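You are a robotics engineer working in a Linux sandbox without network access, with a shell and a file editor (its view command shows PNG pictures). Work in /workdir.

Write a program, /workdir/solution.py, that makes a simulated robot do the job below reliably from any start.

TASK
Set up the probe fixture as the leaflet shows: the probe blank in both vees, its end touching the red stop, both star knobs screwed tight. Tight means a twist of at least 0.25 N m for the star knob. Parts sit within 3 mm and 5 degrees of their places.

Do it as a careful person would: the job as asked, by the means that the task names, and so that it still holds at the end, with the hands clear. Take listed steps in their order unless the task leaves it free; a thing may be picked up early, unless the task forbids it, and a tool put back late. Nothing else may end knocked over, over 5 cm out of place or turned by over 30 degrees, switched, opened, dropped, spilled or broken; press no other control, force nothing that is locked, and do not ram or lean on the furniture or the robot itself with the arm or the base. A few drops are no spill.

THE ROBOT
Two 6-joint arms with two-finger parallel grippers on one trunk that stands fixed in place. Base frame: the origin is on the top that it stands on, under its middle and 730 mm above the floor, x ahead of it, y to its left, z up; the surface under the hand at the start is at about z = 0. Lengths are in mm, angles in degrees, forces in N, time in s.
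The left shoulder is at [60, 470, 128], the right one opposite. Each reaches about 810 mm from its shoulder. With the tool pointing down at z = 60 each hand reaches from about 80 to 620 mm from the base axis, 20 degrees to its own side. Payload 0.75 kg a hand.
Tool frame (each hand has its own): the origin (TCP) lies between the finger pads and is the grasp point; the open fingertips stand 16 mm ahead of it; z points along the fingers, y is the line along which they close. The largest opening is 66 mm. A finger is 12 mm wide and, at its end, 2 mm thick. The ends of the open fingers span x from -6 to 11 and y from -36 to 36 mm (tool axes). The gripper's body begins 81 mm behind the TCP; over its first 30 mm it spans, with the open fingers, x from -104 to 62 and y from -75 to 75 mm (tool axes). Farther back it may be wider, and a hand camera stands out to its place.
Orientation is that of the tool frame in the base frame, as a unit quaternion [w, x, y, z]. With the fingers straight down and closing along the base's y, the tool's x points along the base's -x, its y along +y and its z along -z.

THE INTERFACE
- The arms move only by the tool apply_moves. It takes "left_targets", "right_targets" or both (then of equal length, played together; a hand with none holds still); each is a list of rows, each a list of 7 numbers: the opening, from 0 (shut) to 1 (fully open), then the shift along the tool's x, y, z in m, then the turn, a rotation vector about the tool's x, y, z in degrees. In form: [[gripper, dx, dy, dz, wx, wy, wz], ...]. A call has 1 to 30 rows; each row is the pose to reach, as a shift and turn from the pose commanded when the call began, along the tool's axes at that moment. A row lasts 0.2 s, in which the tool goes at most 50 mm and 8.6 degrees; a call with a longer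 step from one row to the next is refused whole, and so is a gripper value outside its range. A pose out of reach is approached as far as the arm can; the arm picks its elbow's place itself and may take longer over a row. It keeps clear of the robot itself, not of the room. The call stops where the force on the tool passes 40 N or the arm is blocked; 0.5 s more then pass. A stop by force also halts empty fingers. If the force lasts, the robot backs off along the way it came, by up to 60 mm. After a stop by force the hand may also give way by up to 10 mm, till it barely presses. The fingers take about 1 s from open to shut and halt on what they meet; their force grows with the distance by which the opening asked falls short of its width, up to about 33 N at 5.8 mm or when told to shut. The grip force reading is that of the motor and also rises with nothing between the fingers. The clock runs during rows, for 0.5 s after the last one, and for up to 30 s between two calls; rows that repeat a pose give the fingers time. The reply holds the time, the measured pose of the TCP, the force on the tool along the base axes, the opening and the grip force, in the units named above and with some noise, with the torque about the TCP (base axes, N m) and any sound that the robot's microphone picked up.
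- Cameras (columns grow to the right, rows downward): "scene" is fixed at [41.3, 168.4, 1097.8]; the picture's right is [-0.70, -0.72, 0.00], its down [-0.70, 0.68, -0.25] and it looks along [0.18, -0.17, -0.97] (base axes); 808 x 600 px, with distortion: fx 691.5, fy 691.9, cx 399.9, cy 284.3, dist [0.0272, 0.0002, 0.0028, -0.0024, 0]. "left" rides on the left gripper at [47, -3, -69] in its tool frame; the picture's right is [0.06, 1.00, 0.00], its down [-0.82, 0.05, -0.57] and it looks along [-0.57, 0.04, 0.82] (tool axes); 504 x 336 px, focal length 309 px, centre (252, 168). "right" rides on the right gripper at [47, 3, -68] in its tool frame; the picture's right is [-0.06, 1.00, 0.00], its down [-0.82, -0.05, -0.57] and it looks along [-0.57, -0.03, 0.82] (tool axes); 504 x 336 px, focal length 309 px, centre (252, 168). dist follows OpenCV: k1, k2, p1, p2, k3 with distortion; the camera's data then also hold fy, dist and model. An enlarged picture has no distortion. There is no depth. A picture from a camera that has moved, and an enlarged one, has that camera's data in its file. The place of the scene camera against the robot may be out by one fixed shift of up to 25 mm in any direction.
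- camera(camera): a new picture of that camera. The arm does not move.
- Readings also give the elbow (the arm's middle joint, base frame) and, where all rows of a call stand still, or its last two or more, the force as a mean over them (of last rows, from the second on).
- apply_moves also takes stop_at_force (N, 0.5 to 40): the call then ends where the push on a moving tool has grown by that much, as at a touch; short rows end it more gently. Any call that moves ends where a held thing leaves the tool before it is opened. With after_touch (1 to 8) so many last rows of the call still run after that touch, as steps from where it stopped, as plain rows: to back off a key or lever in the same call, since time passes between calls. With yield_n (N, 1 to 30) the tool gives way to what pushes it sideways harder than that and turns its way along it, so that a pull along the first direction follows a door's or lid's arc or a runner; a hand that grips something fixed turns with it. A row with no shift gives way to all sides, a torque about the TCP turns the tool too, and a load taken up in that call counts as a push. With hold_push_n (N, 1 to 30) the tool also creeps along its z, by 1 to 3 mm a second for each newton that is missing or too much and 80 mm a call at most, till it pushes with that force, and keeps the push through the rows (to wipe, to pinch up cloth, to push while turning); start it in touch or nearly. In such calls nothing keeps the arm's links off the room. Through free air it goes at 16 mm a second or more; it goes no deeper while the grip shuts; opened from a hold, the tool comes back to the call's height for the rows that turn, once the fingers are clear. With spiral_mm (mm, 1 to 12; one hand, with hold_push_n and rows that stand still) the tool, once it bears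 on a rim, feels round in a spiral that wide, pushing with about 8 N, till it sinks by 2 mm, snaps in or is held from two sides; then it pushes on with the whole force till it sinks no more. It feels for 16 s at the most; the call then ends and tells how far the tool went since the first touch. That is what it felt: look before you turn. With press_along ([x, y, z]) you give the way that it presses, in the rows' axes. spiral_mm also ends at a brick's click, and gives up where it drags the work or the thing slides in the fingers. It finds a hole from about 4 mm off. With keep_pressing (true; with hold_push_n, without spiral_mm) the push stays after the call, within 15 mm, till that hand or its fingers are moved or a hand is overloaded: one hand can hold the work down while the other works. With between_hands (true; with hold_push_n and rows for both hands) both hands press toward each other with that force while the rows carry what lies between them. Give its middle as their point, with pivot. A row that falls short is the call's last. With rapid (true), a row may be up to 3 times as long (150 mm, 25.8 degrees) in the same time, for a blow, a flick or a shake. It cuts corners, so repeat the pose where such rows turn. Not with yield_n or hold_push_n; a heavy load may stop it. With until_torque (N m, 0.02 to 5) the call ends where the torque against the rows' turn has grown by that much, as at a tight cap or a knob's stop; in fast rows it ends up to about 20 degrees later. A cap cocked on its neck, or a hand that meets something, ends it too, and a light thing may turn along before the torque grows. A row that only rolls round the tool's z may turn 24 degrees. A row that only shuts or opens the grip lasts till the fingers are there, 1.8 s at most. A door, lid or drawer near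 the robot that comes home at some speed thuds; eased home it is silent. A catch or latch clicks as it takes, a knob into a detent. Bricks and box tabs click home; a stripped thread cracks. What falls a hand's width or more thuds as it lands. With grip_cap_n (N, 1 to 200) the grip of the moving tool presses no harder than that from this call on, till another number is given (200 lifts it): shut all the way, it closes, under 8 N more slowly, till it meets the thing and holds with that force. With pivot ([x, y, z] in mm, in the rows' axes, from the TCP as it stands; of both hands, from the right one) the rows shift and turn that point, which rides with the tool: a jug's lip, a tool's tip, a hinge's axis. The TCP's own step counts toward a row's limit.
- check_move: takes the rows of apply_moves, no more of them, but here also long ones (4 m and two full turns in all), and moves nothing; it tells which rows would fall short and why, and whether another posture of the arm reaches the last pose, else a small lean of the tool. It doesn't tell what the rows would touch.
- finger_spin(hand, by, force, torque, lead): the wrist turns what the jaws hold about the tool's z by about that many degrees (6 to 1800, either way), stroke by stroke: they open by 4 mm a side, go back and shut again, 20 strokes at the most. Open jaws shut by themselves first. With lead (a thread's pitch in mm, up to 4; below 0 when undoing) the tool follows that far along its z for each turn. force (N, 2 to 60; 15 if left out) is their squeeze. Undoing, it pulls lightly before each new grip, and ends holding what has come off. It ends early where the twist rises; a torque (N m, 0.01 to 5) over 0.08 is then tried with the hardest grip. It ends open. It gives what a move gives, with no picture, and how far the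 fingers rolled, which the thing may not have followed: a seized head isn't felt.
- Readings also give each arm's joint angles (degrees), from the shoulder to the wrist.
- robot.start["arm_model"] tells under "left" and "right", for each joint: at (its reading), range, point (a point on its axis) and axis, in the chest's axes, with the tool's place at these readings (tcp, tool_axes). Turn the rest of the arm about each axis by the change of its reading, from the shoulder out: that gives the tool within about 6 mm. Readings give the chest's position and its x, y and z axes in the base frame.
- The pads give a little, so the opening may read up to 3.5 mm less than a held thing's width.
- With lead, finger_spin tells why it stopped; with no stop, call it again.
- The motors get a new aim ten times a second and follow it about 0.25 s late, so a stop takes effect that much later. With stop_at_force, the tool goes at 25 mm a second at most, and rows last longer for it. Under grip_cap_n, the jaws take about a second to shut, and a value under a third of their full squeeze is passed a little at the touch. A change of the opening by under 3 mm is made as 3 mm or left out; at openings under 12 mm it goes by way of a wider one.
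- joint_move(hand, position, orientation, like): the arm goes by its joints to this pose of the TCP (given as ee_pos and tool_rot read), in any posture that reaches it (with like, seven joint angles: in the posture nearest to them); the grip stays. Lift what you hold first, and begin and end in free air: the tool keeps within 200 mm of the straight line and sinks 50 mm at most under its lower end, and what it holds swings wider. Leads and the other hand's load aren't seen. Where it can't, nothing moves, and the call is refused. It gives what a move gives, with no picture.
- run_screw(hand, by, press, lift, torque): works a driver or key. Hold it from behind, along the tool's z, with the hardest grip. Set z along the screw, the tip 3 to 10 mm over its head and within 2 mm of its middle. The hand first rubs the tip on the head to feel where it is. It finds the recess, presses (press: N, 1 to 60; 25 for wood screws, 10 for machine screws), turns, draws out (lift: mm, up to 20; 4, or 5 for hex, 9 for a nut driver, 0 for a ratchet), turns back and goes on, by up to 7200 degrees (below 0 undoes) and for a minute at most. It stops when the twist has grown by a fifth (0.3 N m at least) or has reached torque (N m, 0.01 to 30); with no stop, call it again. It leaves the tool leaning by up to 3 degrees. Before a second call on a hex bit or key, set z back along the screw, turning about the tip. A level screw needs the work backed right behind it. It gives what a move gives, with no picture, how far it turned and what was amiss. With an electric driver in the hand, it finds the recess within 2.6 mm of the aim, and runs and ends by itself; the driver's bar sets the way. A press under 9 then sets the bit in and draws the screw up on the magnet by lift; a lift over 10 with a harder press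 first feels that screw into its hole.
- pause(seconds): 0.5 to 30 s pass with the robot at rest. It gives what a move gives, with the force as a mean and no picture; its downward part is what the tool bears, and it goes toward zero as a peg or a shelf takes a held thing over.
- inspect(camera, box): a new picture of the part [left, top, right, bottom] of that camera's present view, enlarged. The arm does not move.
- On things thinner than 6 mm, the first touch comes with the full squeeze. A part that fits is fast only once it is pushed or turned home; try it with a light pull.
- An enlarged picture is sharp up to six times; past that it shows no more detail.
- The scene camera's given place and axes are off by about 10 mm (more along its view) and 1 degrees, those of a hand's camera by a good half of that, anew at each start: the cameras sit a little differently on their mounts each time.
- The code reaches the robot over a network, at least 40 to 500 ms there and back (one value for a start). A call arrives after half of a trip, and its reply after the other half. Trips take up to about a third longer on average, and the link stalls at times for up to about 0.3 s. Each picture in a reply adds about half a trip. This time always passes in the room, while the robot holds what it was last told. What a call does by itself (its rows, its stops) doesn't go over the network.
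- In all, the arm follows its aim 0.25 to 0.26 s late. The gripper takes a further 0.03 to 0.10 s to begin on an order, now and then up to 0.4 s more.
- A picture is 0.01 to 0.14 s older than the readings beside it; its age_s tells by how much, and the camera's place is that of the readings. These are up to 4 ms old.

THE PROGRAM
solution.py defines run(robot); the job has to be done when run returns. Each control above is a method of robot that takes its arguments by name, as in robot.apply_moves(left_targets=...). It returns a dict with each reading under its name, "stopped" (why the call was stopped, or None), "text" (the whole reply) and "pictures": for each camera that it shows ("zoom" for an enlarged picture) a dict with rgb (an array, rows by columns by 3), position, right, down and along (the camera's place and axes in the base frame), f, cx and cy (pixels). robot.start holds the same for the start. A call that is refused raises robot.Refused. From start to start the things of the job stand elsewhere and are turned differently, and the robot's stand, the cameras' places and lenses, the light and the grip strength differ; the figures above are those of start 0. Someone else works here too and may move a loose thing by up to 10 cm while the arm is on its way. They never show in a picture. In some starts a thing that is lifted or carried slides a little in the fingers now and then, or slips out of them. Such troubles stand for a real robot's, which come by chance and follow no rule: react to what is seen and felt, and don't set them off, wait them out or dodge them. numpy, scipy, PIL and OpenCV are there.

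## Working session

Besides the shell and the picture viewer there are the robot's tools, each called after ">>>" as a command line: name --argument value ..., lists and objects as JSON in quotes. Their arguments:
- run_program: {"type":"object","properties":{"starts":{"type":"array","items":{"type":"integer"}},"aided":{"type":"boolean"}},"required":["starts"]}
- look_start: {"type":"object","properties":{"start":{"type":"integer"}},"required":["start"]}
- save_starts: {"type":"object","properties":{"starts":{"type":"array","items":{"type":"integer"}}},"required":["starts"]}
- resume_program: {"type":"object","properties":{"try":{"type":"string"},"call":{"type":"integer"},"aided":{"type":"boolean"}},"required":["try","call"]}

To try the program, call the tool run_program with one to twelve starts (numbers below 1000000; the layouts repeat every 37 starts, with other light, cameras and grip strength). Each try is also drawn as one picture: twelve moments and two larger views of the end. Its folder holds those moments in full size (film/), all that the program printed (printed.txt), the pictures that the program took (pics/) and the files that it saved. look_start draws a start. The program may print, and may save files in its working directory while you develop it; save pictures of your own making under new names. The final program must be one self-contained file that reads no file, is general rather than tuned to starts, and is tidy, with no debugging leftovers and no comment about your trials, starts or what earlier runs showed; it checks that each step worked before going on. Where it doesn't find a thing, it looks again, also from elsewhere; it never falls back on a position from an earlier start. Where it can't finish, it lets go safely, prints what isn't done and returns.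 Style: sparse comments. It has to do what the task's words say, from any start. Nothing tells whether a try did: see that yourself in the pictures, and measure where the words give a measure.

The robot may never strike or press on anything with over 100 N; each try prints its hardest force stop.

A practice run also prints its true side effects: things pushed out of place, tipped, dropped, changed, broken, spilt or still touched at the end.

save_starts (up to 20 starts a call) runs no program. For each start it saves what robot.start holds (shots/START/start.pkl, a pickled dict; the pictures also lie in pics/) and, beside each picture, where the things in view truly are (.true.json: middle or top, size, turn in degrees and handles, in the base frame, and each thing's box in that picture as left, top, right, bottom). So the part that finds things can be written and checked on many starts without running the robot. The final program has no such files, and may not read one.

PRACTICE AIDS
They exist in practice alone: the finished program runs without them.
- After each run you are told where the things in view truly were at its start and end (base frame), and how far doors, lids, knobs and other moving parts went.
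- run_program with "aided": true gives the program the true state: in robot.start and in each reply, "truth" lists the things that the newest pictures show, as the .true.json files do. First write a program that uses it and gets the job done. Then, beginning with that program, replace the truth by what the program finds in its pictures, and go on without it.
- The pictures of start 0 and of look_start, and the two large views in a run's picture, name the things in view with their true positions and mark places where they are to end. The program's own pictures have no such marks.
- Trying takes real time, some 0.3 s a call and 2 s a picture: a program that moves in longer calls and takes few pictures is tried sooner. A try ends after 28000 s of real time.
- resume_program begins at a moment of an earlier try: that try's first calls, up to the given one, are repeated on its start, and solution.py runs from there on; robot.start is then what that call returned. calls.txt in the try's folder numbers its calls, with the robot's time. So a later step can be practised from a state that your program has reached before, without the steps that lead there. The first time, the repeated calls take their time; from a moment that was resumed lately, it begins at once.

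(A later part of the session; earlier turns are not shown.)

```bash
cd /workdir && cat src/g_arm.py src/h_motion.py
```

```text
class Mishap(Exception):
    """A step went wrong in a way that looking again may mend."""


class Arm:
    """One arm, steered in true poses; its commands lead the joints by their friction."""

    IDLE = np.array([0.035, 0.05, 0.06, 0.2, 0.2, 0.2])

    def __init__(self, robot, side):
        self.robot, self.side = robot, side
        self.rig = Rig(robot.start, side)
        self.chain, self.sign = self.rig.chain, 1 if side == "left" else -1
        self.grip, self.held = 1.0, None
        self.take(robot.start)
        self.aim, self.bias, self.gain = self.q, np.zeros(6), np.ones(6)

    def take(self, reply):
        self.reply = reply
        self.q = self.chain.inverse(read_pose(reply, self.side))
        self.width = reply[self.side + "_width"]

    @property
    def pose(self):
        return self.rig.true_pose(self.q)

    def lead(self, q, way):
        """The command at which the joints stop at q when they come that way."""
        load = self.rig.weight_torques(q)[0]
        band = np.array([0.13, 0.3 + 0.12 * max(load, 0), 0.44, 0.14, 0.2, 0.16])
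        return q - [0, band[1] + 0.08, 0.41, 0, 0.05, 0] - self.bias + way * band

    def rebase(self):
        """After a stop the robot's command is unknown; a move by the joints sets it anew."""
        self.aim, self.gain = self.lead(self.q, 0), np.ones(6)
        T = self.chain.forward(self.aim)
        x, y, z, w = Rotation.from_matrix(T[:3, :3]).as_quat().tolist()
        try:
            self.take(self.robot.joint_move(hand=self.side, position=T[:3, 3].tolist(), orientation=[w, x, y, z],
                                            like=list(self.reply[self.side + "_joint angles"])))
            self.gain = np.full(6, 0.4)
        except self.robot.Refused:
            pass

    def rows(self, poses):
        back = inv(self.chain.forward(self.aim))
        return {self.side + "_targets": [[self.grip, *(D[:3, 3] / 1000).tolist(), *rotvec(D[:3, :3]).tolist()] for D in back @ poses]}

    def send(self, aims):
        for k in range(0, len(aims), 30):
            some = aims[k:k + 30]
            self.take(self.robot.apply_moves(**self.rows(np.array([self.chain.forward(q) for q in some]))))
            self.aim = some[-1]
            if self.reply["stopped"] or "short by" in self.reply["text"]:
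                trouble = self.reply["stopped"] or "out of reach"
                self.rebase()
                raise Mishap(f"the {self.side} arm was stopped: {trouble}")

    def reaches(self, *poses):
        """Asks the robot whether it gets to these poses without meeting itself."""
        line = np.linspace(self.q, self.rig.joints_for(poses[0]), 4)[1:-1]
        rows = self.rows(np.array([self.chain.forward(q) for q in [*line, *map(self.rig.joints_for, poses)]]))
        return "fall short" not in self.robot.check_move(**rows)["text"]

    def steps(self, a, b, pace):
        """Rows from one joint vector to another, at most pace millimetres each."""
        n = 1
        while True:
            rows = np.linspace(a, b, n + 1)
            poses = [self.chain.forward(q) for q in rows]
            moves = [inv(A) @ B for A, B in zip(poses, poses[1:])]
            over = max(max(np.linalg.norm(D[:3, 3]) / pace, np.linalg.norm(rotvec(D[:3, :3])) / 8.3) for D in moves)
            if over <= 1:
                return list(rows[1:])
            n = max(n + 1, int(n * over))

    def follow(self, path, pace=45.0, rest=1, free=True):
        """Moves through joint vectors; the first row takes up the slack, and moves in free air teach the bias."""
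        ways = [np.sign(b - a) * (np.abs(b - a) > self.IDLE) for a, b in zip([self.q, *path], path)]
        rows = self.steps(self.aim, self.lead(self.q, ways[0]), 45)
        for q, way in zip(path, ways):
            rows += self.steps(rows[-1], self.lead(q, way), pace)
        self.send(rows + rows[-1:] * rest)
        note('move', side=self.side, target=path[-1], q=self.q, aim=self.aim, way=ways[-1], free=free and rest, bias=self.bias.copy(), held=self.held and self.held.kind.name, load=self.rig.weight_torques(self.q))  #D
        if free and rest:
            moved = ways[-1] != 0
            self.bias += moved * self.gain * np.clip(self.q - path[-1], -3 * self.gain, 3 * self.gain)
            self.gain = np.where(moved, np.maximum(0.6 * self.gain, 0.3), self.gain)

    def straight(self, T, start=None):
        start = self.pose if start is None else start
        d, turn = T[:3, 3] - start[:3, 3], rotvec(T[:3, :3] @ start[:3, :3].T)
        n = int(np.linalg.norm(d) / 25) + 1
        return [self.rig.joints_for(frame(rot(turn * k / n) @ start[:3, :3], start[:3, 3] + d * k / n)) for k in range(1, n + 1)]

    def slide(self, T, pace=20.0, free=True):
        self.follow(self.straight(T), pace, 1, free)

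    def place(self, T, point=FINGERTIP, pace=6.0, free=True):
        """A short move that puts a point of the tool where T has it; wrist joints that are near enough stay."""
        q = self.rig.joints_for(T)
        q[3:] = np.where(np.abs(q - self.q) < self.IDLE, self.q, q)[3:]
        origins, axes, _ = self.chain.links(q)
        J = np.radians(np.cross(axes[:3], apply(T, point) - origins[:3])).T
        q[:3] += np.linalg.solve(J.T @ J + 0.01 * np.eye(3), J.T @ (apply(T, point) - apply(self.rig.true_pose(q), point)))
        self.follow([q], pace, 1, free)
        return apply(self.pose, point) - apply(T, point)

    def open_to(self, width):
        self.grip = float(np.clip(width / FULL_WIDTH, 0, 1))
        self.send([self.aim] * 2)

    def look(self, point=None, span=60.0):
        """A picture, enlarged about a point to that many millimetres of height if one is given."""
        if point is None:
            return View(self.rig, self.robot.camera(camera=self.side)["pictures"][self.side], self.width)
        c = apply(inv(self.rig.camera_pose(self.q)), point)
        half = np.clip(span / 2 * LENS / max(c[2], 1), 28, 168) * np.array([1.5, 1])
        middle = np.clip(c[:2] / max(c[2], 1) * LENS + [252, 168], half, [504, 336] - half)
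        box = np.round([*(middle - half), *(middle + half)]).astype(int).tolist()
        return View(self.rig, self.robot.inspect(camera=self.side, box=box)["pictures"]["zoom"], self.width)


FINGER_HULL = np.array([(x0 + (x1 - x0) * u, y, z)
                        for x0, x1, y0, y1, z in ((-1.6, 8.4, 0, 1.6, 16), (-3, 9.2, 0.4, 3.4, 12), (-5.2, 10.4, 1, 6, 6), (-8, 12, 1.8, 9.6, -2),
                                                  (-11.7, 14, 2.8, 14, -12), (-16, 16.4, 4, 19.5, -24), (-22, 20, 5, 27, -40), (-32, 32, 6, 42, -60))
                        for u in np.linspace(0, 1, 5) for y in (y0, (y0 + y1) / 2, y1)])
BODY_HULL = np.array([(x, y, -81) for x in np.linspace(-104, 62, 9) for y in np.linspace(-75, 75, 8)]
                     + [(x, y, -125) for x in (-104, -20, 66) for y in (-75, 0, 75)]
                     + [(x, y, z) for x, z in ((34, -72), (60, -60)) for y in (-22, 0, 22)]
                     + [(x, y, -220) for x in (-55, 55) for y in (-55, 55)])
SELF_PROBES = np.array([(0, 38, -42), (0, -38, -42), (0, 0, -120)], float)
SIGHT_LINE = unit([-0.36, 0, 0.93])
WALL_ROOM, LEEWAY = 68.0, (14, 11, 8, 6)


def elbow_room(arm, poses):
    """Roughly how far the gripper is from where the robot stops to spare its own base and mast."""
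    X = SELF_PROBES @ np.swapaxes(poses[..., :3, :3], -1, -2) + poses[..., None, :3, 3]
    d = X - arm.chain.shoulder * [1, 1, 0] - np.minimum(X[..., 2:], [[25], [25], [150]]) * UP
    return np.minimum((np.linalg.norm(d, axis=-1) - [148, 148, 160]).min(-1), np.linalg.norm(X[..., :2], axis=-1).min(-1) - 125)


def posture_cost(arm, poses):
    """How awkward each pose is for the arm; infinite where it cannot be taken."""
    q = arm.rig.rough_joints(poses)
    margin, overhang, room = arm.chain.margin(q), arm.chain.overhang(q), elbow_room(arm, poses)
    tilt = np.degrees(np.arccos(np.clip(-poses[..., 2, 2], -1, 1)))
    cost = (tilt / 35) ** 2 + 2 * ramp(margin, 16, 3) ** 2 + ramp(overhang, 40, WALL_ROOM) + (q[..., 5] / 400) ** 2 + 3 * ramp(room, 28, -10)
    return np.where((margin > 3) & (overhang < WALL_ROOM) & (tilt < 58) & (room > -10), cost, np.inf)


def crowding_cost(terrain, poses, openings):
    """How near the gripper comes to other things; infinite where it would touch them."""
    R, p = poses[:, :3, :3].transpose(0, 2, 1), poses[:, None, :3, 3]
    half = FINGER_HULL + np.minimum(openings, FULL_WIDTH)[:, None, None] * [0, 0.5, 0]
    F, B = np.concatenate([half, half * [1, -1, 1]], 1) @ R + p, BODY_HULL @ R + p
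    tight, near, loose = ((F[..., 2] - terrain.under(F, margin)).min(1) for margin in (0, 2, 6))
    body = (B[..., 2] - terrain.under(B, 12)).min(1)
    cost = 0.6 * ramp(tight, 2.5, 0.5) + 2.5 * (near < 0.1) + 0.8 * (loose < 0.1) + 1.5 * ramp(body, 12, 1)
    return np.where((tight > 0.1) & (body > 1) & (np.abs(B[..., 1]).max(1) < 600), cost, np.inf)


def retreat(poses):
    """The way up that keeps the open fingers beside the part."""
    y = poses[..., :3, 1]
    way = UP - y * y[..., 2:]
    return way / (np.linalg.norm(way, axis=-1, keepdims=True) + 1e-9)


def approach_cost(terrain, poses, openings):
    return np.maximum(crowding_cost(terrain, poses, openings), crowding_cost(terrain, shifted(poses, 12 * retreat(poses)), openings))


def opening_for(terrain, tool, width):
    """As wide as the room beside the part allows."""
    openings = width + np.array(LEEWAY, float)
    cost = approach_cost(terrain, np.array([tool] * len(LEEWAY)), openings) + 0.3 * np.arange(len(LEEWAY))
    return openings[cost.argmin() if np.isfinite(cost).any() else -1]


def tool_costs(arm, terrain, poses, widths, rise, tried=48):
    """Cost of gripper poses (rows: grasps, columns: likenesses) that are come to from so far above."""
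    cost = np.full(poses.shape[:2], np.inf)
    upright = (poses[..., 2, 2] < -0.53) & (np.abs(poses[..., 2, 1]) < 0.62)
    at = poses[upright]
    cost[upright] = posture_cost(arm, at) + 0.3 * posture_cost(arm, shifted(at, UP * rise)) + 12 * at[:, 2, 1] ** 2
    np.put_along_axis(cost, cost.argsort(1)[:, tried:], np.inf, 1)
    i, j = np.nonzero(np.isfinite(cost))
    for k in range(0, len(i), 200):
        some = i[k:k + 200], j[k:k + 200]
        cost[some] += approach_cost(terrain, poses[some], widths[some[0]] + LEEWAY[-1])
    return cost


class Station:
    """A pose of a part, with each arm's best cost and tool pose there for every grasp."""

    def __init__(self, arms, terrain, part, T, holds, toll=0.0):
        self.T, self.toll = T, toll
        grasps, widths, flaws = holds
        poses = (part.kind.levelled(T) @ part.kind.likenesses)[None] @ grasps[:, None]
        costs = np.array([tool_costs(arm, terrain, poses, widths, 45, 2 if toll else 48) for arm in arms])
        for arm, tool in part.banned:
            alike = (np.einsum("...ij,ij", poses[..., :3, :3], tool[:3, :3]) > 2.9) & (np.linalg.norm(poses[..., :3, 3] - tool[:3, 3], axis=-1) < 15)
            costs += 6 * alike * np.array([other is arm for other in arms])[:, None, None]
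        self.costs = costs.min(2) + flaws / 2
        self.tools = poses[np.arange(len(poses)), costs.argmin(2)]


def relay_stations(arms, terrain, mat, part, holds):
    """Ways to set a part down on the bare mat."""
    kind, stations = part.kind, []
    room = cv2.distanceTransform(np.uint8((terrain.height == 0) & (cv2.blur(mat, (3, 3)) > 0.3)), cv2.DIST_L2, 5) * terrain.CELL
    X = terrain.grid()[::5, ::5].reshape(-1, 3)
    X = X[(X[:, 0] > 110) & (X[:, 0] < 520) & (np.abs(X[:, 1]) < 400) & (room[terrain.cells(X)] > min(kind.shape.radius, 30) + 8)]
    tolls = 3 + 2 * ramp(room[terrain.cells(X)], kind.shape.radius + 40, kind.shape.radius)
    for k in spaced(X, -tolls - np.abs(X[:, 1]) / 400 - np.abs(X[:, 0] - 280) / 800, 60, 10):
        for R, risk in zip(kind.rests, kind.risks):
            for yaw in range(0, 1 if kind.round and abs(R[2, 2]) > 0.99 else 180 if kind in (PIN, BLANK) else 360, 45):
                T = frame(rot([0, 0, yaw]) @ R)
                T = shifted(T, X[k] - apply(T, kind.shape.centre) * [1, 1, 0] - kind.lowest(T) * UP)
                if room[terrain.cells(apply(T, kind.shape.corners))].min() > 8:
                    stations.append(Station(arms, terrain, part, T, holds, tolls[k] + risk))
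    return stations


def plan_transfer(arms, terrain, mat, part, seat):
    """The first move of the cheapest way to the seat, by way of the mat if need be: arm, grasp, tool pose and goal."""
    holds = part.kind.grasps, part.kind.widths, part.kind.flaws
    stations = [Station(arms, terrain, part, T, holds) for T in (part.T, seat)]
    if (stations[0].costs + stations[1].costs).min() > 8:
        stations += relay_stations(arms, terrain, mat, part, holds)
    costs = np.array([station.costs.ravel() for station in stations])
    links = np.array([(row + costs).min(1) for row in costs]) + [station.toll for station in stations]
    left = np.where(np.arange(len(stations)) == 1, 0, np.inf)
    for _ in range(3):
        left[2:] = (links + left).min(1)[2:]
    total = links[0] + left
    if not np.isfinite(total.min()):
        raise Mishap(f"no way was found to bring the {part.kind.name} to its place")
    goal = stations[total.argmin()]
    a, grasp = np.unravel_index((stations[0].costs + goal.costs).argmin(), goal.costs.shape)
    log('plan', part.kind.name, arms[a].side, 'cost %.1f' % total.min(), 'tilts %.0f %.0f' % tuple(angle_between(s.tools[a, grasp][:3, 2], -UP) for s in (stations[0], goal)), 'relay' * (goal is not stations[1]), goal.T[:3, 3])  #D
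    return arms[a], grasp, stations[0].tools[a, grasp], goal.T


def raised(arm, T, level):
    """The pose with the fingertips lifted to a level, drawn in if that is out of reach."""
    T = shifted(T, UP * max(0, level - apply(T, FINGERTIP)[2]))
    inward = unit((arm.chain.shoulder - T[:3, 3]) * [1, 1, 0])
    while arm.rig.rough_joints(T)[2] - arm.chain.crook < 14:
        T = shifted(T, 4 * inward)
    return T


def route(arm, terrain, T):
    """Joint vectors that lead the gripper, and what it holds, over everything to T."""
    half = FINGER_HULL[::7] + [0, max(arm.width, arm.grip * FULL_WIDTH) / 2, 0]
    hull = np.vstack([half, half * [1, -1, 1], BODY_HULL] + ([] if arm.held is None else [apply(arm.held.T, arm.held.kind.shape.skin[::17])]))
    start, best = arm.pose, (-np.inf,)
    for level, detour in ((0, 0), (70, 0), (100, 0), (125, 0), (150, 0), (190, 0), (125, 1), (190, 1)):
        a, b = raised(arm, start, level), raised(arm, T, level)
        stops = [arm.rig.joints_for(a), arm.rig.joints_for(b)]
        if detour:
            stops.insert(1, np.r_[(stops[0][0] + stops[1][0]) / 2, -8, 98, 0, 90, (stops[0][5] + stops[1][5]) / 2])
        line = np.concatenate([np.linspace(p, q, 16) for p, q in zip(stops, stops[1:])])
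        poses = np.array([arm.rig.true_pose(q) for q in line])
        X, room = hull @ poses[:, :3, :3].transpose(0, 2, 1) + poses[:, None, :3, 3], elbow_room(arm, poses)
        slack = min((X[..., 2] - terrain.under(X, 14)).min() - 16, WALL_ROOM + 3 - arm.chain.overhang(line).max(),
                    room.min() - min(room[0], room[-1], 25) + 2, 0)
        if slack > best[0]:
            best = slack, a, b, stops
        if slack == 0:
            break
    _, a, b, stops = best
    up = arm.straight(a) if np.linalg.norm(a - start) > 3 else []
    down = arm.straight(T, b) if np.linalg.norm(b - T) > 0.1 else []
    return up + stops[1:] + down


def viewpoints(arm, terrain, point, distance, count, taken=()):
    """Tool poses that show a point from well separated sides."""
    axes = np.array([tool_axes(yaw, lean) for yaw in range(0, 360, 15) for lean in (-30, -15, -5, 10, 25, 40)])
    poses = np.tile(np.eye(4), (len(axes), 1, 1))
    poses[:, :3, :3], rays = axes, axes @ SIGHT_LINE
    poses[:, :3, 3] = point - rays * distance - axes @ arm.rig.mount[:3, 3]
    cost = 0.4 * posture_cost(arm, poses) + crowding_cost(terrain, shifted(poses, -22 * UP), np.full(len(poses), FULL_WIDTH))
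    P = point - rays * np.arange(25, 90, 4)[:, None, None]
    cost += 3 * (P[..., 2] < terrain.under(P, 6)).any(0) + ((rays[:, 2] + 0.86) / 0.14) ** 2 * 0.3 + np.where(elbow_room(arm, poses) > 22, 0, np.inf)
    q, last, chosen, used = arm.rig.rough_joints(poses), arm.q, [], [unit(point - view.eye) for view in taken]
    for _ in range(count):
        total = cost + np.abs(q - last).max(1) / 200 + sum(5 * ramp(np.degrees(np.arccos(np.clip(rays @ ray, -1, 1))), 42, 0) for ray in used)
        k = total.argmin()
        if np.isfinite(total[k]):
            chosen.append(poses[k])
            used.append(rays[k])
            last = q[k]
    return chosen
```

```bash
cd /workdir && cat src/j_job.py
```

```text
STOP_SHORT, KNOB_PITCH, KNOB_TORQUE = 4.0, 1.25, 0.4


class Load:
    """A part in the fingers: its pose in tool axes, and the likeness by which the grasp was planned."""

    def __init__(self, part, T, likeness, width):
        self.part, self.kind, self.T, self.likeness, self.width = part, part.kind, T, likeness, width

    @property
    def holds(self):
        return inv(self.T @ self.likeness)[None], np.array([self.width]), np.zeros(1)


class Job(Scene):
    def gauge(self, arm):
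        """Measures the part in the fingers, where it may have slid."""
        load, shape = arm.held, arm.held.kind.shape
        if arm.width < load.width - 5:
            raise Mishap(f"the {load.kind.name} left the fingers")
        view = arm.look(apply(arm.pose @ load.T, shape.centre), min(2.2 * shape.radius + 10, 100))
        view.set_pose(arm.rig.mount)
        prior = information(0.7, 1.5, 0.7, 1.2, 0.4, 1.2)
        poses = [fit_pose(shape, load.T, [view], (2, 1.2, 0.8, 0.5), prior)]
        search, spread = Search(load.kind, [view]), np.array([0, 1, 0, 1, 0, 1])
        d = self.random.normal(0, [1, 14, 1, 4, 1, 4], (1500, 6)) * spread
        R, p = search.as_guesses(load.T)
        poses += [fit_pose(shape, T, [view], (1, 0.6), prior) for T in search.refine(turns(d[:, :3]) @ R, p + d[:, 3:], 10, spread)]
        shares = np.array([support(shape, T, [view])[0] for T in poses])
        best = (shares - 0.1 * (np.arange(len(poses)) > 0)).argmax()
        log('  gauge', best, shares, apply(poses[best], load.kind.point) - apply(load.T, load.kind.point), rotvec(poses[best][:3, :3] @ load.T[:3, :3].T), 'w %.1f' % arm.width)  #D
        note('fit', kind=load.kind.name, T=poses[best], cams=[view.T])  #D
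        if shares[best] > 0.25:
            load.T = poses[best]
        elif arm.width < max(load.width - 4, 0.8):
            raise Mishap(f"the {load.kind.name} is not in the fingers")

    def reach_for(self, arm, part, tool, width):
        """Brings the open fingers round a part."""
        kind, terrain, grasp = part.kind, self.terrain(part), inv(part.T) @ tool
        if not arm.reaches(shifted(tool, 40 * retreat(tool)), tool):
            part.banned.append((arm, tool))
            raise Mishap(f"the {kind.name} is out of reach that way")
        arm.grip = min(opening_for(terrain, tool, width) / FULL_WIDTH, 1)
        self.travel(arm, shifted(tool, 40 * retreat(tool)))
        for height in (40, 14):
            view = arm.look(part.centre, min(2 * kind.shape.radius + 20, 110))
            views, part.views = part.views + [view], []
            T = fitted(kind, part.T, views, terrain)
            share = support(kind.shape, T, [view], terrain.hides)[0]
            log('  near', height, apply(T, kind.shape.centre) - part.centre, 'share %.2f' % share)  #D
            note('fit', kind=kind.name, T=T, cams=[view.T])  #D
            if share < 0.25 and height == 40:
                raise Mishap(f"the {kind.name} is no longer where it was")
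            part.T, part.views = T, views
            tool = part.T @ grasp
            if height == 40:
                arm.place(shifted(tool, 24 * retreat(tool)), pace=12)
                arm.place(shifted(tool, 14 * retreat(tool)))
        arm.place(shifted(tool, 5 * retreat(tool)), free=False)
        error = arm.place(tool, free=False)
        log('  at grasp', error, 'opening %.0f' % (arm.grip * 66))  #D
        part.views = []
        if error[2] > 2.5:
            part.banned.append((arm, tool))
            raise Mishap(f"the fingers met something beside the {kind.name}")

    def pick(self, arm, part, grasp, tool):
        kind, width = part.kind, part.kind.widths[grasp]
        likeness = inv(part.T) @ tool @ inv(kind.grasps[grasp])
        part.handled = True
        self.reach_for(arm, part, tool, width)
        arm.open_to(0)
        T = inv(arm.pose) @ part.T
        pinch, across = apply(T @ likeness, kind.pinches[grasp]), (T @ likeness @ kind.grasps[grasp])[:3, 1]
        log('  shut w %.1f' % arm.width, 'off %.1f' % pinch[1], np.degrees(np.cross(across, [0, 1, 0])))  #D
        if not width - 5 < arm.width < width + 3:
            part.banned.append((arm, tool))
            raise Mishap(f"the fingers did not close on the {kind.name} as they should")
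        arm.held = Load(part, nudged(T, np.r_[np.degrees(np.cross(across, [0, 1, 0])), 0, -pinch[1], 0], pinch), likeness, width)
        arm.gain = np.maximum(arm.gain, 0.6)
        arm.slide(shifted(arm.pose, 50 * UP), 12)
        self.gauge(arm)

    def release(self, arm):
        """Opens just wide enough and draws the fingers up."""
        load = arm.held
        load.part.T, arm.held = arm.pose @ load.T, None
        arm.open_to(opening_for(self.terrain(load.part), arm.pose, load.width))
        arm.gain = np.maximum(arm.gain, 0.6)
        arm.slide(shifted(arm.pose, 45 * retreat(arm.pose)), 12)

    def hover(self, arm, goal, rise):
        """Carries the load to above a goal; returns the likeness of the goal that suits the arm."""
        load = arm.held
        for _ in range(4):
            station = Station([arm], self.terrain(), load.part, goal, load.holds)
            tool = station.tools[0, 0]
            if not np.isfinite(station.costs[0, 0]):
                break
            if arm.reaches(shifted(tool, rise * UP), tool):
                self.travel(arm, shifted(tool, rise * UP))
                return inv(goal) @ tool @ load.T
            load.part.banned.append((arm, tool))
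        raise Mishap(f"the {load.kind.name} cannot be put down as it is held")

    def set_down(self, arm, goal):
        goal = goal @ self.hover(arm, goal, 25)
        self.gauge(arm)
        tool, point = goal @ inv(arm.held.T), apply(arm.held.T, arm.held.kind.shape.centre)
        for height in (12, 4):
            arm.place(shifted(tool, height * UP), point)
        error = arm.place(shifted(tool, -0.6 * UP), point, 3, False)
        log('  set down', error)  #D
        self.release(arm)

    def insert(self, arm, seat):
        """Lowers the load onto its mate, feeling round for it where it does not go in."""
        load, kind = arm.held, arm.held.kind
        for _ in range(3):
            likeness = self.hover(arm, self.plate.T @ seat, kind.entry + 20)
            if self.check_plate(arm, arm.look()):
                break
        else:
            likeness = self.hover(arm, self.plate.T @ seat, kind.entry + 20)
        goal = self.plate.T @ seat @ likeness
        for k, offset in enumerate([np.zeros(3)] * 2 + [2 * heading(a) for a in (0, 180, 60, 240, 120, 300)]):
            if k < 2 or k % 2 == 0:
                self.gauge(arm)
            tool, point = shifted(goal, offset) @ inv(load.T), apply(load.T, kind.point)
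            for _ in range(3):
                arm.place(shifted(tool, (kind.entry + 10) * UP), point)
                error = arm.place(shifted(tool, (kind.entry + 3) * UP), point)
                log('  over', error)  #D
                if np.hypot(*error[:2]) < 0.8:
                    break
            snap(arm, apply(arm.pose, point), kind, arm.pose @ load.T)  #D
            error = arm.place(shifted(tool, max(kind.entry - 4, 0) * UP), point, 3, False)
            log('  in', k, error, arm.reply[arm.side + '_ft_force'])  #D
            if error[2] < 2:
                break
            arm.slide(shifted(arm.pose, 16 * UP), 8)
        else:
            raise Mishap(f"the {kind.name} would not go in")
        for turn in (0, 2.5, -2.5, 5, -5):
            tool = nudged(shifted(goal, offset), np.r_[turn * UP, 0, 0, 0], apply(goal, kind.point)) @ inv(load.T)
            for height in (10, 5, -1):
                if apply(arm.pose, point)[2] - apply(tool, point)[2] > height + 2.5 or height < 0:
                    error = arm.place(shifted(tool, height * UP), point, 5, False)
                    log('  down', turn, height, error, arm.reply[arm.side + '_ft_force'])  #D
                    if error[2] > 2.8:
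                        break
            if error[2] <= 2.8:
                break
            arm.place(shifted(arm.pose, 3 * UP), point, 3, False)
        if kind is BLANK:
            self.push_to_stop(arm, STOP_SHORT)
        self.release(arm)

    def push_to_stop(self, arm, gap):
        start, way = arm.pose, self.plate.T[:3, 0]
        error = arm.place(shifted(start, (gap + 3) * way + 0.3 * UP), pace=2, free=False)
        log('  pushed', error @ way, error, arm.reply[arm.side + '_ft_force'])  #D

    def measure_seated(self, arm, part, seat):
        """Looks at a part on its mate; returns how high over its seat it stands, or None if it is not there."""
        kind, terrain, span = part.kind, self.terrain(part), min(2 * part.kind.shape.radius + 25, 110)
        goal = self.plate.T @ seat
        goal = goal @ min(kind.likenesses, key=lambda L: np.linalg.norm(goal @ L - part.T)) if kind is not KNOB else frame(part.T[:3, :3], goal[:3, 3])
        views = [arm.look(apply(goal, kind.shape.centre), span)]
        for _ in range(2):
            views += self.circle(arm, apply(goal, kind.shape.centre), 140, 1, span, views)
            spins = spun(42)[:6] if kind is KNOB else [frame()]
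            trials = [shifted(goal @ L, height * UP) for height in np.arange(0, kind.entry + 10 * (kind is KNOB) + 1, 2.0) for L in spins]
            trials.sort(key=lambda T: -support(kind.shape, T, views, terrain.hides)[0])
            trials = [fit_pose(kind.shape, T, views, (1.5, 1, 0.6), information(1, 1, 3, 1, 1, 1.5), terrain.hides) for T in trials[:5] + [goal]]
            shares = [support(kind.shape, T, views, terrain.hides)[0] for T in trials]
            T = trials[int(np.argmax(shares))]
            off, tilt = apply(T, kind.point) - apply(goal, kind.point), np.linalg.norm(rotvec(T[:3, :3] @ goal[:3, :3].T)[:2])
            log('  seated', kind.name, off, 'tilt %.1f' % tilt, np.array(shares))  #D
            note('fit', kind=kind.name, T=T, cams=[view.T for view in views])  #D
            if max(shares) > 0.35:
                part.T, part.views = T, views
                return max(off[2], np.hypot(*off[:2]) - 1.5 - 4 * (kind is BLANK), tilt - 2.5)
        part.views = []
        return None

    def recover(self, arm):
        """Sets down what the arm still holds and lifts it clear."""
        for _ in range(3):
            with contextlib.suppress(Mishap):
                load = arm.held
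                if load and arm.width > max(load.width - 5, 0.8):
                    arm.slide(shifted(arm.pose, 35 * UP), 10, False)
                    self.gauge(arm)
                    stations = relay_stations([arm], self.terrain(), self.mat, load.part, load.holds)
                    self.set_down(arm, min(stations, key=lambda station: station.costs[0, 0] + station.toll).T)
                break
        if arm.held:
            part, T, arm.held = arm.held.part, arm.pose @ arm.held.T, None
            part.T = shifted(T, (self.bare.floor[self.bare.cells(T[:3, 3])] - part.kind.lowest(T)) * UP)
        with contextlib.suppress(Mishap):
            if arm.grip == 0:
                arm.open_to(arm.width + 12)
            if apply(arm.pose, FINGERTIP)[2] < 100:
                arm.slide(shifted(arm.pose, 40 * retreat(arm.pose)), 12, False)

    def install(self, kind, seat):
        aim = shifted(seat, [-STOP_SHORT * (kind is BLANK), 0, 0])
        for _ in range(12):
            try:
                part = self.locate(kind)
                goal = self.plate.T @ aim
                arm, grasp, tool, target = plan_transfer(self.arms, self.terrain(part), self.mat, part, goal)
                self.pick(arm, part, grasp, tool)
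                if target is not goal:
                    self.set_down(arm, target)
                    continue
                self.insert(arm, aim)
                height = self.measure_seated(arm, part, seat)
                if height is not None and height < (4 if kind is KNOB else 1.6):
                    part.seat, part.views, part.banned = seat, [], []
                    return part
            except Mishap as mishap:
                log('MISHAP', mishap)  #D
                for part in self.parts:
                    part.views, part.handled = [], part.handled and "no way" not in str(mishap)
                if self.busy:
                    self.recover(self.busy)
        raise Unfinished(f"a {kind.name} could not be put in its place")

    def gap_to_stop(self, blank):
        stop = next(part for part in self.parts if part.kind is STOP and part.seat is not None)
        point = apply(self.plate.T @ blank.seat, [0, 0, 199])
        views = self.circle(self.nearest_arm(point), point, 130, 2, 36)
        stop.T = fit_pose(STOP.shape, stop.T, views, (1, 0.6, 0.4), information(0.5, 0.5, 1, 1, 1, 0.5), self.terrain(stop).hides)
        ends = []
        for short in np.arange(0, 6):
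            T = shifted(self.plate.T @ blank.seat, -short * self.plate.T[:3, 0])
            T = fit_pose(BLANK.shape, T, views, (1, 0.6, 0.4), information(0.2, 0.2, 0.2, 1, 1, 0.5), self.terrain(blank).hides)
            ends.append((support(BLANK_END, T, views)[0], np.linalg.norm((apply(T, [0, 0, 199]) - apply(stop.T, [0, 0, 33]))[:2]) - 9.95))
        log('gap', np.array(ends).T)  #D
        note('fit', kind=BLANK.name, T=T, cams=[view.T for view in views])  #D
        return max(ends)[1]

    def tighten(self, knob):
        seat = shifted(knob.seat, (KNOB_SEAT - THREAD_START) * UP)
        for _ in range(4):
            try:
                terrain, best = self.terrain(knob), (np.inf,)
                for arm in self.arms:
                    out = azimuth(knob.centre - arm.chain.shoulder)
                    for lean in (0, 3, 6):
                        axes = [rot(-lean * heading(out + 90)) @ tool_axes(out + yaw) for yaw in range(0, 360, 15)]
                        tools = np.array([frame(R, apply(knob.T, [0, 0, 13]) - 16 * R[:, 2]) for R in axes])
                        crowding = np.minimum(crowding_cost(terrain, shifted(tools, -8 * UP), np.full(len(tools), 50.0)), 10)
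                        cost = posture_cost(arm, tools) + ndimage.uniform_filter1d(crowding, 13, mode="wrap") + lean / 2
                        cost += (arm.rig.rough_joints(tools)[:, 5] / 120) ** 2
                        best = min(best, (cost.min(), arm, tools[cost.argmin()]), key=lambda choice: choice[0])
                if not np.isfinite(best[0]):
                    break
                cost, arm, tool = best
                log('tighten', arm.side, cost, arm.rig.rough_joints(tool))  #D
                knob.views = knob.views or self.circle(arm, knob.centre, 140, 1, 70)
                self.reach_for(arm, knob, tool, 39)
                for _ in range(4):
                    arm.take(arm.robot.finger_spin(hand=arm.side, by=1800, lead=KNOB_PITCH, torque=KNOB_TORQUE))
                    log('  spin', arm.reply['stopped'], apply(arm.pose, FINGERTIP) - apply(tool, FINGERTIP), arm.q, arm.reply['text'][-260:])  #D
                    if arm.reply["stopped"]:
                        break
                tight = "torque" in (arm.reply["stopped"] or "")
                arm.grip = arm.width / FULL_WIDTH
                arm.open_to(58)
                arm.rebase()
                arm.slide(shifted(arm.pose, 45 * UP), 12)
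                height = self.measure_seated(arm, knob, seat)
                if tight and height is not None and height < 1.5:
                    return
            except Mishap as mishap:
                log('MISHAP', mishap)  #D
                self.recover(self.busy)
        raise Unfinished("a star knob could not be screwed tight")


BLANK_END = turned([(2, 196), (2, 199)])


def run(robot):
    robot = Rec(robot)  #D
    job = Job(robot)
    try:
        job.survey()
        for kind in STEPS:
            for seat in kind.seats:
                part = job.install(kind, seat)
                if kind is BLANK:
                    job.gap_to_stop(part)
                if kind is KNOB:
                    job.tighten(part)
        print("The probe fixture is set up.")
    except Unfinished as reason:
        print(f"Not finished: {reason}.")
    for arm in job.arms:
        with contextlib.suppress(Mishap):
            job.recover(arm)
            job.park(arm)
    finish()  #D
```

```bash
cd /workdir && cat src/c_calib.py src/d_shapes.py
```

```text
PLATE_HALF, PLATE_TOP = (130, 65), 22.0
BOARD_HALF, BOARD_TOP = (130.3, 125.3), 9.0
HOLES = np.array([(-50, -42), (-50, -8), (50, -42), (50, -8), (-105, 30), (110.3, -25), (-50, 48), (50, 48)], float)


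class Rig:
    """An arm's true geometry: joint offsets, sag under gravity, the camera's mount, link lengths and the base's seat."""

    SPREAD = np.array([2, 1, 1, 4, 3, 3, 0.08, 0.15, 0.5, 0.4, 0.7, 0.7, 0.7, 7, 7, 7, 1, 1, 0.3, 0.3, 1, 1, 1.5])

    def __init__(self, start, side):
        self.side = side
        self.chain = Chain(start["arm_model"][side], np.array(start["chest position"]))
        self.given_mount = inv(read_pose(start, side)) @ lens_frame(start["pictures"][side])
        self.mat = np.zeros(3, np.float32)
        self.fingers_seen = False
        self.set_errors(np.zeros(len(self.SPREAD)))

    def set_errors(self, x):
        self.errors = x
        self.bracket = frame(rot(x[10:13]) @ self.given_mount[:3, :3], self.given_mount[:3, 3] + x[13:16])
        if not self.fingers_seen:
            self.mount = self.bracket
        self.real = copy.copy(self.chain)
        self.real.upper += x[16]
        self.real.fore += x[17]
        R = rot([x[18], x[19], 0])
        self.seat = frame(R, self.chain.shoulder - R @ self.chain.shoulder + x[20:])

    def weight_torques(self, q):
        origins, axes, T = self.chain.links(q)
        masses = ((0.8, (origins[1] + origins[2]) / 2, 1), (0.65, (origins[2] + origins[3]) / 2, 2),
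                  (0.9, origins[3] + 75 * T[:3, 2], 4))
        lever = np.array([sum(m * (p - origins[j]) for m, p, last in masses if last >= j) for j in range(1, 5)])
        return 9.8e-3 * (lever[:, 0] * axes[1:5, 1] - lever[:, 1] * axes[1:5, 0])

    def slack(self, q):
        return self.errors[:6] + np.r_[0, self.errors[6:10] * self.weight_torques(q), 0]

    def camera_pose(self, q):
        return self.seat @ self.real.forward(q + self.slack(q)) @ self.bracket

    def true_pose(self, q):
        return self.camera_pose(q) @ inv(self.mount)

    def rough_joints(self, T):
        return self.real.inverse(inv(self.seat) @ T @ self.mount @ inv(self.bracket)) - self.errors[:6]

    def joints_for(self, T):
        """The readings at which the tool truly has this pose."""
        q = self.rough_joints(T)
        return q + self.errors[:6] - self.slack(q)

    def twists(self, q):
        """The camera's turn about the origin and its shift for each error."""
        def turns(axes, points):
            return np.hstack([axes, np.radians(np.cross(points, axes))])

        def shifts(axes):
            return np.hstack([np.zeros_like(axes), axes])

        origins, axes, T = self.real.links(q + self.slack(q))
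        joints = turns(axes, origins)
        return np.vstack([joints, joints[1:5] * self.weight_torques(q)[:, None],
                          turns(T[:3, :3].T, (T @ self.bracket)[:3, 3]), shifts(T[:3, :3].T),
                          shifts(np.array([unit(origins[2] - origins[1]), axes[3]])),
                          turns(np.eye(3)[:2], origins[0]), shifts(np.eye(3))]).T

    def locate_fingers(self, views):
        """Finds the camera's place against the fingers; returns the misfit in pixels."""
        prior, moved = np.diag(np.array([0.25, 0.25, 1, 1.2, 1.2, 1.5]) ** -2), np.zeros(6)
        self.mount, self.fingers_seen = self.bracket, True
        for reach in (25, 16, 10, 6, 4, 2, 2):
            H, g, misfit = prior.copy(), -prior @ moved, []
            for view in views:
                view.set_pose(self.mount)
                X, t = finger_outline(view.width)
                uv, n = view.normals(X, t)
                zoom, noise = view.f / LENS, max(0.4, reach / 5)
                offset, strength = view.find_edges(uv, n, reach * zoom, np.tile([1.0, 0, 0], (len(X), 1)), masked=False)
                good = (strength > 0.25) & (uv > 3).all(1) & (uv < np.array(view.rgb.shape[1::-1]) - 4).all(1)
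                J, r = -view.slopes(X[good], n[good], view.eye) / zoom, offset[good] / zoom
                w = pull(r, noise) * 0.1 / noise ** 2
                H, g = H + J.T @ (J * w[:, None]), g + J.T @ (w * r)
                misfit += np.abs(r).tolist()
            d = np.linalg.solve(H, g)
            self.mount, moved = nudged(self.mount, d, self.mount[:3, 3]), moved + d
        for view in views:
            view.refresh()
        return np.median(misfit) if len(misfit) > 30 * len(views) else np.inf


class Landmark:
    """A flat slab on the table: the plate or a parts board."""

    def __init__(self, name, half, top, colour, holes=()):
        self.name, self.half, self.top, self.colour, self.holes = name, np.array(half, float), top, colour, holes
        self.place = None

    @property
    def T(self):
        return frame(rot([0, 0, self.place[2]]), [*self.place[:2], 0])

    def covers(self, X, margin=0.0):
        return (np.abs(apply(inv(self.T), X)[..., :2]) < self.half + margin).all(-1)

    def outline(self, eye, fine):
        eye = apply(inv(self.T), eye)
        corners = self.half * [(-1, -1), (1, -1), (1, 1), (-1, 1)]
        pieces = []
        for a, b in zip(corners, np.roll(corners, -1, 0)):
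            facing = (eye[:2] - a) @ [b[1] - a[1], a[0] - b[0]] > 0
            z = self.top - 0.7 if not facing else self.top - 1.3 if len(self.holes) else 1.4
            X, t = segment([*a, z], [*b, z], 7)
            pieces.append((X, t, np.zeros(len(X), bool)))
        for hole in self.holes if fine else ():
            pieces.append((*circle([*hole, self.top - 0.6], 4.15, 12), np.ones(12, bool)))
        return joined(pieces)

    def observe(self, view, reach, cover=None):
        """Model points, the image points that match them, the image normals, and the share of points that found a match."""
        X, t, hole = self.outline(view.eye, reach < 6)
        W = apply(self.T, X)
        uv, n = view.normals(W, t @ self.T[:3, :3].T)
        keep = view.clear(uv) & ((W - view.eye) @ view.T[:3, 2] > 30) & (np.linalg.norm(W - view.eye, axis=1) < 520)
        if cover is not None and keep.any():
            keep[keep] = ~cover(view.eye, W[keep])
        X, uv, n, hole = X[keep], uv[keep], n[keep], hole[keep]
        if len(X) < 6:
            return None
        if reach < 6:
            offset, strength = view.find_edges(uv, n, reach, np.where(hole[:, None], [1.0, 0, 0], [0, -3.0, 0]))
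            beyond = is_mat(view.tones(uv + n * (offset[:, None] + 4)))
            good = (strength > 0.1) & (hole | (beyond > 0.5))
        else:
            offsets = np.arange(-reach - 5, reach + 6)
            line = uv[:, None] + n[:, None] * offsets[:, None]
            seen, clear = view.tones(line), view.clear(line)
            inner, outer = (ndimage.uniform_filter1d(kind(seen) * clear, 5, 1) for kind in (self.colour, is_mat))
            fit = inner[:, 2:-8] * outer[:, 8:-2]
            j = (fit * np.exp(-0.5 * (offsets[5:-5] / reach) ** 2)).argmax(1)
            offset, good = offsets[5:-5][j], fit[np.arange(len(j)), j] > 0.4
        if good.sum() < 6:
            return None
        return X[good], (uv + n * offset[:, None])[good], n[good], good.mean()

    def agreement(self, views, cover=None):
        """The share of the edges in sight that lie within a pixel and a half of the model's."""
        met, total = 0.0, 5.0
        for view in views:
            seen = self.observe(view, 3, cover)
            if seen:
                X, uv, n, share = seen
                met += (np.abs(((view.project(apply(self.T, X)) - uv) * n).sum(1)) < 1.5).sum()
                total += len(X) / share
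        return met / total

    def search(self, views, xs, ys, turns):
        """Rough place from colour alone; returns how well it fits."""
        step = 5
        grid = np.stack([*np.meshgrid(np.arange(xs[0] - 170, xs[1] + 170, step), np.arange(ys[0] - 170, ys[1] + 170, step))], -1)
        X = np.concatenate([grid, np.full_like(grid[..., :1], self.top)], -1).astype(float)
        own, mat, seen = np.zeros((3, *X.shape[:2]), np.float32)
        for view in views:
            uv = view.project(X)
            clear = view.clear(uv) & (np.linalg.norm(X - view.eye, axis=-1) < 520)
            t = view.tones(uv)
            own += clear * self.colour(t) * (t[..., 0] > 3.7)
            mat += clear * is_mat(t)
            seen += clear
        own, mat = own / (seen + 0.3), mat / (seen + 0.3)
        local = np.stack(np.meshgrid(*[np.arange(-34, 35) * step] * 2), -1)
        best = -1
        for turn in turns:
            out = (np.abs(local @ rot([0, 0, turn])[:2, :2]) - self.half).max(-1)
            inside, ring = ((m / m.sum()).astype(np.float32) for m in (out < 0, (out > 0) & (out < 20)))
            score = cv2.matchTemplate(own - mat, inside, cv2.TM_CCORR) + cv2.matchTemplate(mat - own, ring, cv2.TM_CCORR)
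            j, i = np.unravel_index(score.argmax(), score.shape)
            if score[j, i] > best:
                best, self.place = score[j, i], np.array([*grid[j + 34, i + 34], turn], float)
        return best


def plate_mark():
    return Landmark("plate", PLATE_HALF, PLATE_TOP, is_grey, HOLES)


def pull(residual, scale):
    return 1 / (1 + (residual / scale) ** 2)


class Calibration:
    """Fits both arms' errors and the landmarks' places to all that was seen of the landmarks and fingers."""

    PLAY = np.array([0.04] * 3 + [0.15] * 3)

    def __init__(self, rigs):
        self.rigs, self.sightings = rigs, {}

    def measure(self, views, reach, marks, cover=None):
        for view in views:
            for mark in marks:
                seen = mark.observe(view, reach, cover)
                self.sightings.pop((view, mark), None)
                if seen:
                    self.sightings[view, mark] = seen[:3]

    def solve(self, scale, rounds=2):
        views, marks = (list(dict.fromkeys(key[k] for key in self.sightings)) for k in (0, 1))
        m = len(Rig.SPREAD)
        size = 2 * m + 3 * len(marks)
        slots = {rig: slice(m * k, m * k + m) for k, rig in enumerate(self.rigs)}
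        slots.update({mark: slice(2 * m + 3 * k, 2 * m + 3 * k + 3) for k, mark in enumerate(marks)})
        for _ in range(rounds):
            H, g = np.eye(size) * 1e-4, np.zeros(size)
            for rig in self.rigs:
                H[slots[rig], slots[rig]] += np.diag(rig.SPREAD ** -2.0)
                g[slots[rig]] -= rig.errors / rig.SPREAD ** 2
            twists = {view: view.rig.twists(view.q) for view in views}
            for (view, mark), (X, uv, n) in self.sightings.items():
                W = apply(mark.T, X)
                r = ((view.project(W) - uv) * n).sum(1)
                A = view.slopes(W, n, view.eye)
                w = pull(r, scale) * 0.3 / scale ** 2
                N, b = A.T @ (A * w[:, None]), A.T @ (w * r)
                soften = np.linalg.inv(np.eye(6) + N * self.PLAY ** 2)
                B = np.zeros((6, size))
                B[:, slots[view.rig]] = -twists[view]
                B[:, slots[mark]] = np.array([[0, 0, 0, 1, 0, 0], [0, 0, 0, 0, 1, 0], [0, 0, 1, *np.radians(np.cross(mark.T[:3, 3], UP))]]).T
                B[3:] += np.radians(np.cross(B[:3].T, view.eye)).T
                H += B.T @ soften @ N @ B
                g -= B.T @ soften @ b
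            d = np.linalg.solve(H, g)
            for rig in self.rigs:
                rig.set_errors(rig.errors + d[slots[rig]])
            for mark in marks:
                mark.place = mark.place + d[slots[mark]]
            for view in views:
                view.set_pose(view.rig.camera_pose(view.q))

    def settle(self, views, reaches, marks, cover=None):
        for reach in reaches:
            self.measure(views, reach, marks, cover)
            self.solve(max(0.5, reach / 4))
            for view in views:
                view.refresh()

    def forget(self, views):
        self.sightings = {key: seen for key, seen in self.sightings.items() if key[0] not in views}


def learn_mat_colour(views):
    t = np.concatenate([tones(view.rgb[::6, ::6]).reshape(-1, 3) for view in views])
    t = t[t[:, 0] > 3.9]
    green = t[t[:, 1] < np.percentile(t[:, 1], 10) + 0.1]
    views[0].rig.mat = np.array([0, *np.median(green[:, 1:], 0)], np.float32)


def sphere_points(n):
    z, a = 1 - (2 * np.arange(n) + 1) / n, np.arange(n) * np.pi * (3 - 5 ** 0.5)
    return np.column_stack([np.sqrt(1 - z * z) * np.cos(a), np.sqrt(1 - z * z) * np.sin(a), z]).astype(np.float32)


SIDES = sphere_points(160)


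def evenly(weights, count):
    """Indices drawn at even steps through the weights."""
    total = weights.cumsum()
    return np.searchsorted(total, (np.arange(count) + 0.5) / count * total[-1])


def densify(points, spacing):
    """Rows of points with more put in between, so that no step is longer than the spacing."""
    out = [points[:1]]
        n = int(np.ceil(np.linalg.norm(b - a, axis=-1).max() / spacing))
        out.append(np.linspace(a, b, n + 1)[1:])
    return np.concatenate(out)


class Shape:
    """A solid lofted through closed loops of points; marks are circles (centre, radius) on its top or, at height 0, underneath."""

    def __init__(self, loops, depth, marks=(), creased=True):
        self.depth = depth
        P = densify(loops, 3.0)
        Q = np.roll(P, -1, 1)
        area = np.cross(Q[:-1] - P[1:], Q[1:] - P[:-1]) / 2
        normal = area / (np.linalg.norm(area, axis=-1, keepdims=True) + 1e-9)
        self.skin = ((P[:-1] + P[1:] + Q[:-1] + Q[1:]) / 4).reshape(-1, 3)
        self.area = area.reshape(-1, 3)
        self.corners = np.unique(loops.reshape(-1, 3).round(3), axis=0)
        self.centre = (self.corners.min(0) + self.corners.max(0)) / 2
        self.radius = np.linalg.norm(self.corners - self.centre, axis=1).max()
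        self.extremes = np.unique(self.corners[(self.corners @ SIDES[::3].T).argmax(0)], axis=0) - self.centre
        groups = [(P[1:-1], Q[1:-1], normal[:-1], normal[1:]), (P[1:], P[:-1], np.roll(normal, 1, 1), normal)]
        a, b, n1, n2 = (np.concatenate([g[k].reshape(-1, 3) for g in groups]) for k in range(4))
        bend = (n1 * n2).sum(1)
        real = (bend < 0.9999) & (np.linalg.norm(b - a, axis=1) > 0.05)
        pieces = [((a + b)[real] / 2, (b - a)[real], n1[real], n2[real], (bend[real] < 0.87) & creased)]
        for centre, radius in marks:
            (X, t), out = circle(centre, radius, 20), np.tile(UP if centre[2] else -UP, (20, 1))
            pieces.append((X, t * radius * np.pi / 10, out, out, np.ones(20, bool)))
        self.mid, self.span, self.n1, self.n2, self.sharp = joined(pieces)

    def unhidden(self, X, eye):
        way = (eye - X) / np.linalg.norm(eye - X, axis=1, keepdims=True)
        steps = np.array([1, 2, 3.5, 5.5, 8, 11, 15, 20, 26, 33])[:, None, None]
        return self.depth(X + steps * way).max(0) < 0.1

    def edges(self, eye):
        """Visible edges: midpoints, spans, and whether they are outline, with the outside to the span's right."""
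        sight = eye - self.mid
        front1, front2 = (self.n1 * sight).sum(1) > 0, (self.n2 * sight).sum(1) > 0
        pick = np.flatnonzero((front1 != front2) | (self.sharp & front1))
        pick = pick[self.unhidden(self.mid[pick], eye)]
        return self.mid[pick], self.span[pick] * np.where(front2[pick], -1, 1)[:, None], (front1 != front2)[pick]

    def crowns(self):
        """For each side that may be up: points on the faces that look that way."""
        size = np.linalg.norm(self.area, axis=1)
        return np.array([self.skin[evenly(np.maximum(self.area @ side - 0.6 * size, 0) + 1e-6 * size, 13)] for side in SIDES], np.float32)

    def sketches(self):
        """For each side it may be seen from: edge points, then as many points just along those edges."""
        rows = []
        for side in SIDES:
            X, span, _ = self.edges(self.centre + 250 * side)
            some = evenly(np.linalg.norm(np.cross(span, side), axis=1), 31 if self.radius < 60 else 93)
            rows.append(np.vstack([X[some], X[some] + 0.1 * span[some]]))
        return np.array(rows, np.float32)


def turned(profile, rings=(), lobes=0):
    """Solid of revolution from rows of radius, height and depth of the lobes' hollows."""
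    rows = np.array([(*row, 0)[:3] for row in [(0, profile[0][1]), *profile, (0, profile[-1][1])]], float)
    a = np.linspace(0, 2 * np.pi, 8 * lobes or max(28, 2 * int(rows[:, 0].max())), endpoint=False)
    r = rows[:, :1] - rows[:, 2:] * (1 - np.cos(lobes * a)) / 2
    heights = rows[:, 1] + np.arange(len(rows)) * 1e-4

    def depth(X):
        x, y, z = np.moveaxis(X, -1, 0)
        wall = np.interp(z, heights, rows[:, 0])
        if lobes:
            wall = wall - np.interp(z, heights, rows[:, 2]) * (1 - np.cos(lobes * np.arctan2(y, x))) / 2
        return np.minimum(wall - np.hypot(x, y), np.minimum(z - heights[0], heights[-1] - z))

    loops = np.stack([r * np.cos(a), r * np.sin(a), rows[:, 1:2] + 0 * a], -1)
    return Shape(loops, depth, [(UP * z, radius) for radius, z in rings], not lobes)


def block(width, profile, holes=()):
    """A bar along y whose top follows rows of y and height."""
    ys, tops = np.array(profile, float).T
    counts = np.ceil(np.array([tops.max(), width] * 2) / 3).astype(int)
    square = np.array([(-1, -1), (-1, 1), (1, 1), (1, -1), (-1, -1)], float)
    u, v = np.concatenate([np.linspace(a, b, n, endpoint=False) for a, b, n in zip(square, square[1:], counts)]).T
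    stations = [(ys[0], tops[0], 0), *((y, top, 1) for y, top in profile), (ys[-1], tops[-1], 0)]
    loops = np.array([np.column_stack([u * size * width / 2, y + 0 * u, (1 + v * size) * top / 2]) for y, top, size in stations])

    def depth(X):
        x, y, z = np.moveaxis(X, -1, 0)
        return np.minimum.reduce([width / 2 - np.abs(x), y - ys[0], ys[-1] - y, z, np.interp(y, ys, tops) - z])

    return Shape(loops, depth, [(np.array([0, y, z]), radius) for y, radius in holes for z in (0, np.interp(y, ys, tops))])


def match_edges(shape, T, view, reach, cover=None):
    """For each visible edge: how it moves with the pose, how far off (mm) the picture has it, its strength and its length."""
    X, span, _ = shape.edges(apply(inv(T), view.eye))
    X, span, centre = apply(T, X), span @ T[:3, :3].T, apply(T, shape.centre)
    uv, normal = view.normals(X, span)
    keep = view.clear(uv) & (True if cover is None else ~cover(view.eye, X))
    if keep.sum() < 4:
        return np.zeros((0, 6)), *np.zeros((3, 0))
    X, span, uv, normal = X[keep], span[keep], uv[keep], normal[keep]
    scale = view.scale(X.mean(0))
    offset, strength = view.find_edges(uv, normal, max(1.5, reach * scale))
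    length = np.linalg.norm(np.cross(span, unit(X.mean(0) - view.eye)), axis=1)
    return view.slopes(X, normal, centre) / scale, offset / scale, strength, length


def information(*spreads):
    return np.diag(np.array(spreads, float) ** -2)


def fit_pose(shape, T, views, reaches, prior, cover=None):
    """Pulls a pose onto the pictures' edges; prior is the information matrix that holds it where it was."""
    moved = np.zeros(6)
    for reach in reaches:
        H, g = prior.copy(), -prior @ moved
        centre = apply(T, shape.centre)
        for view in views:
            J, r, strength, length = match_edges(shape, T, view, reach, cover)
            noise = max(reach / 3, 0.4 / view.scale(centre), 0.12)
            w = length * ramp(strength, 0.04, 0.25) * pull(r, noise) * 0.2 / noise ** 2
            H += J.T @ (J * w[:, None])
            g += J.T @ (w * r)
        d = np.linalg.solve(H, g)
        T, moved = nudged(T, d, centre), moved + d
    return T


def support(shape, T, views, cover=None):
    """The share of the edges in sight that the pictures bear out, and the length of those edges."""
    met, total = 0.0, 8.0
    for view in views:
        _, r, strength, length = match_edges(shape, T, view, 0.8, cover)
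        tolerance = max(0.45, 1 / view.scale(apply(T, shape.centre)))
        met += length @ (ramp(strength, 0.03, 0.14) * np.exp(-(r / tolerance) ** 2))
        total += length.sum()
    return met / total, total
```

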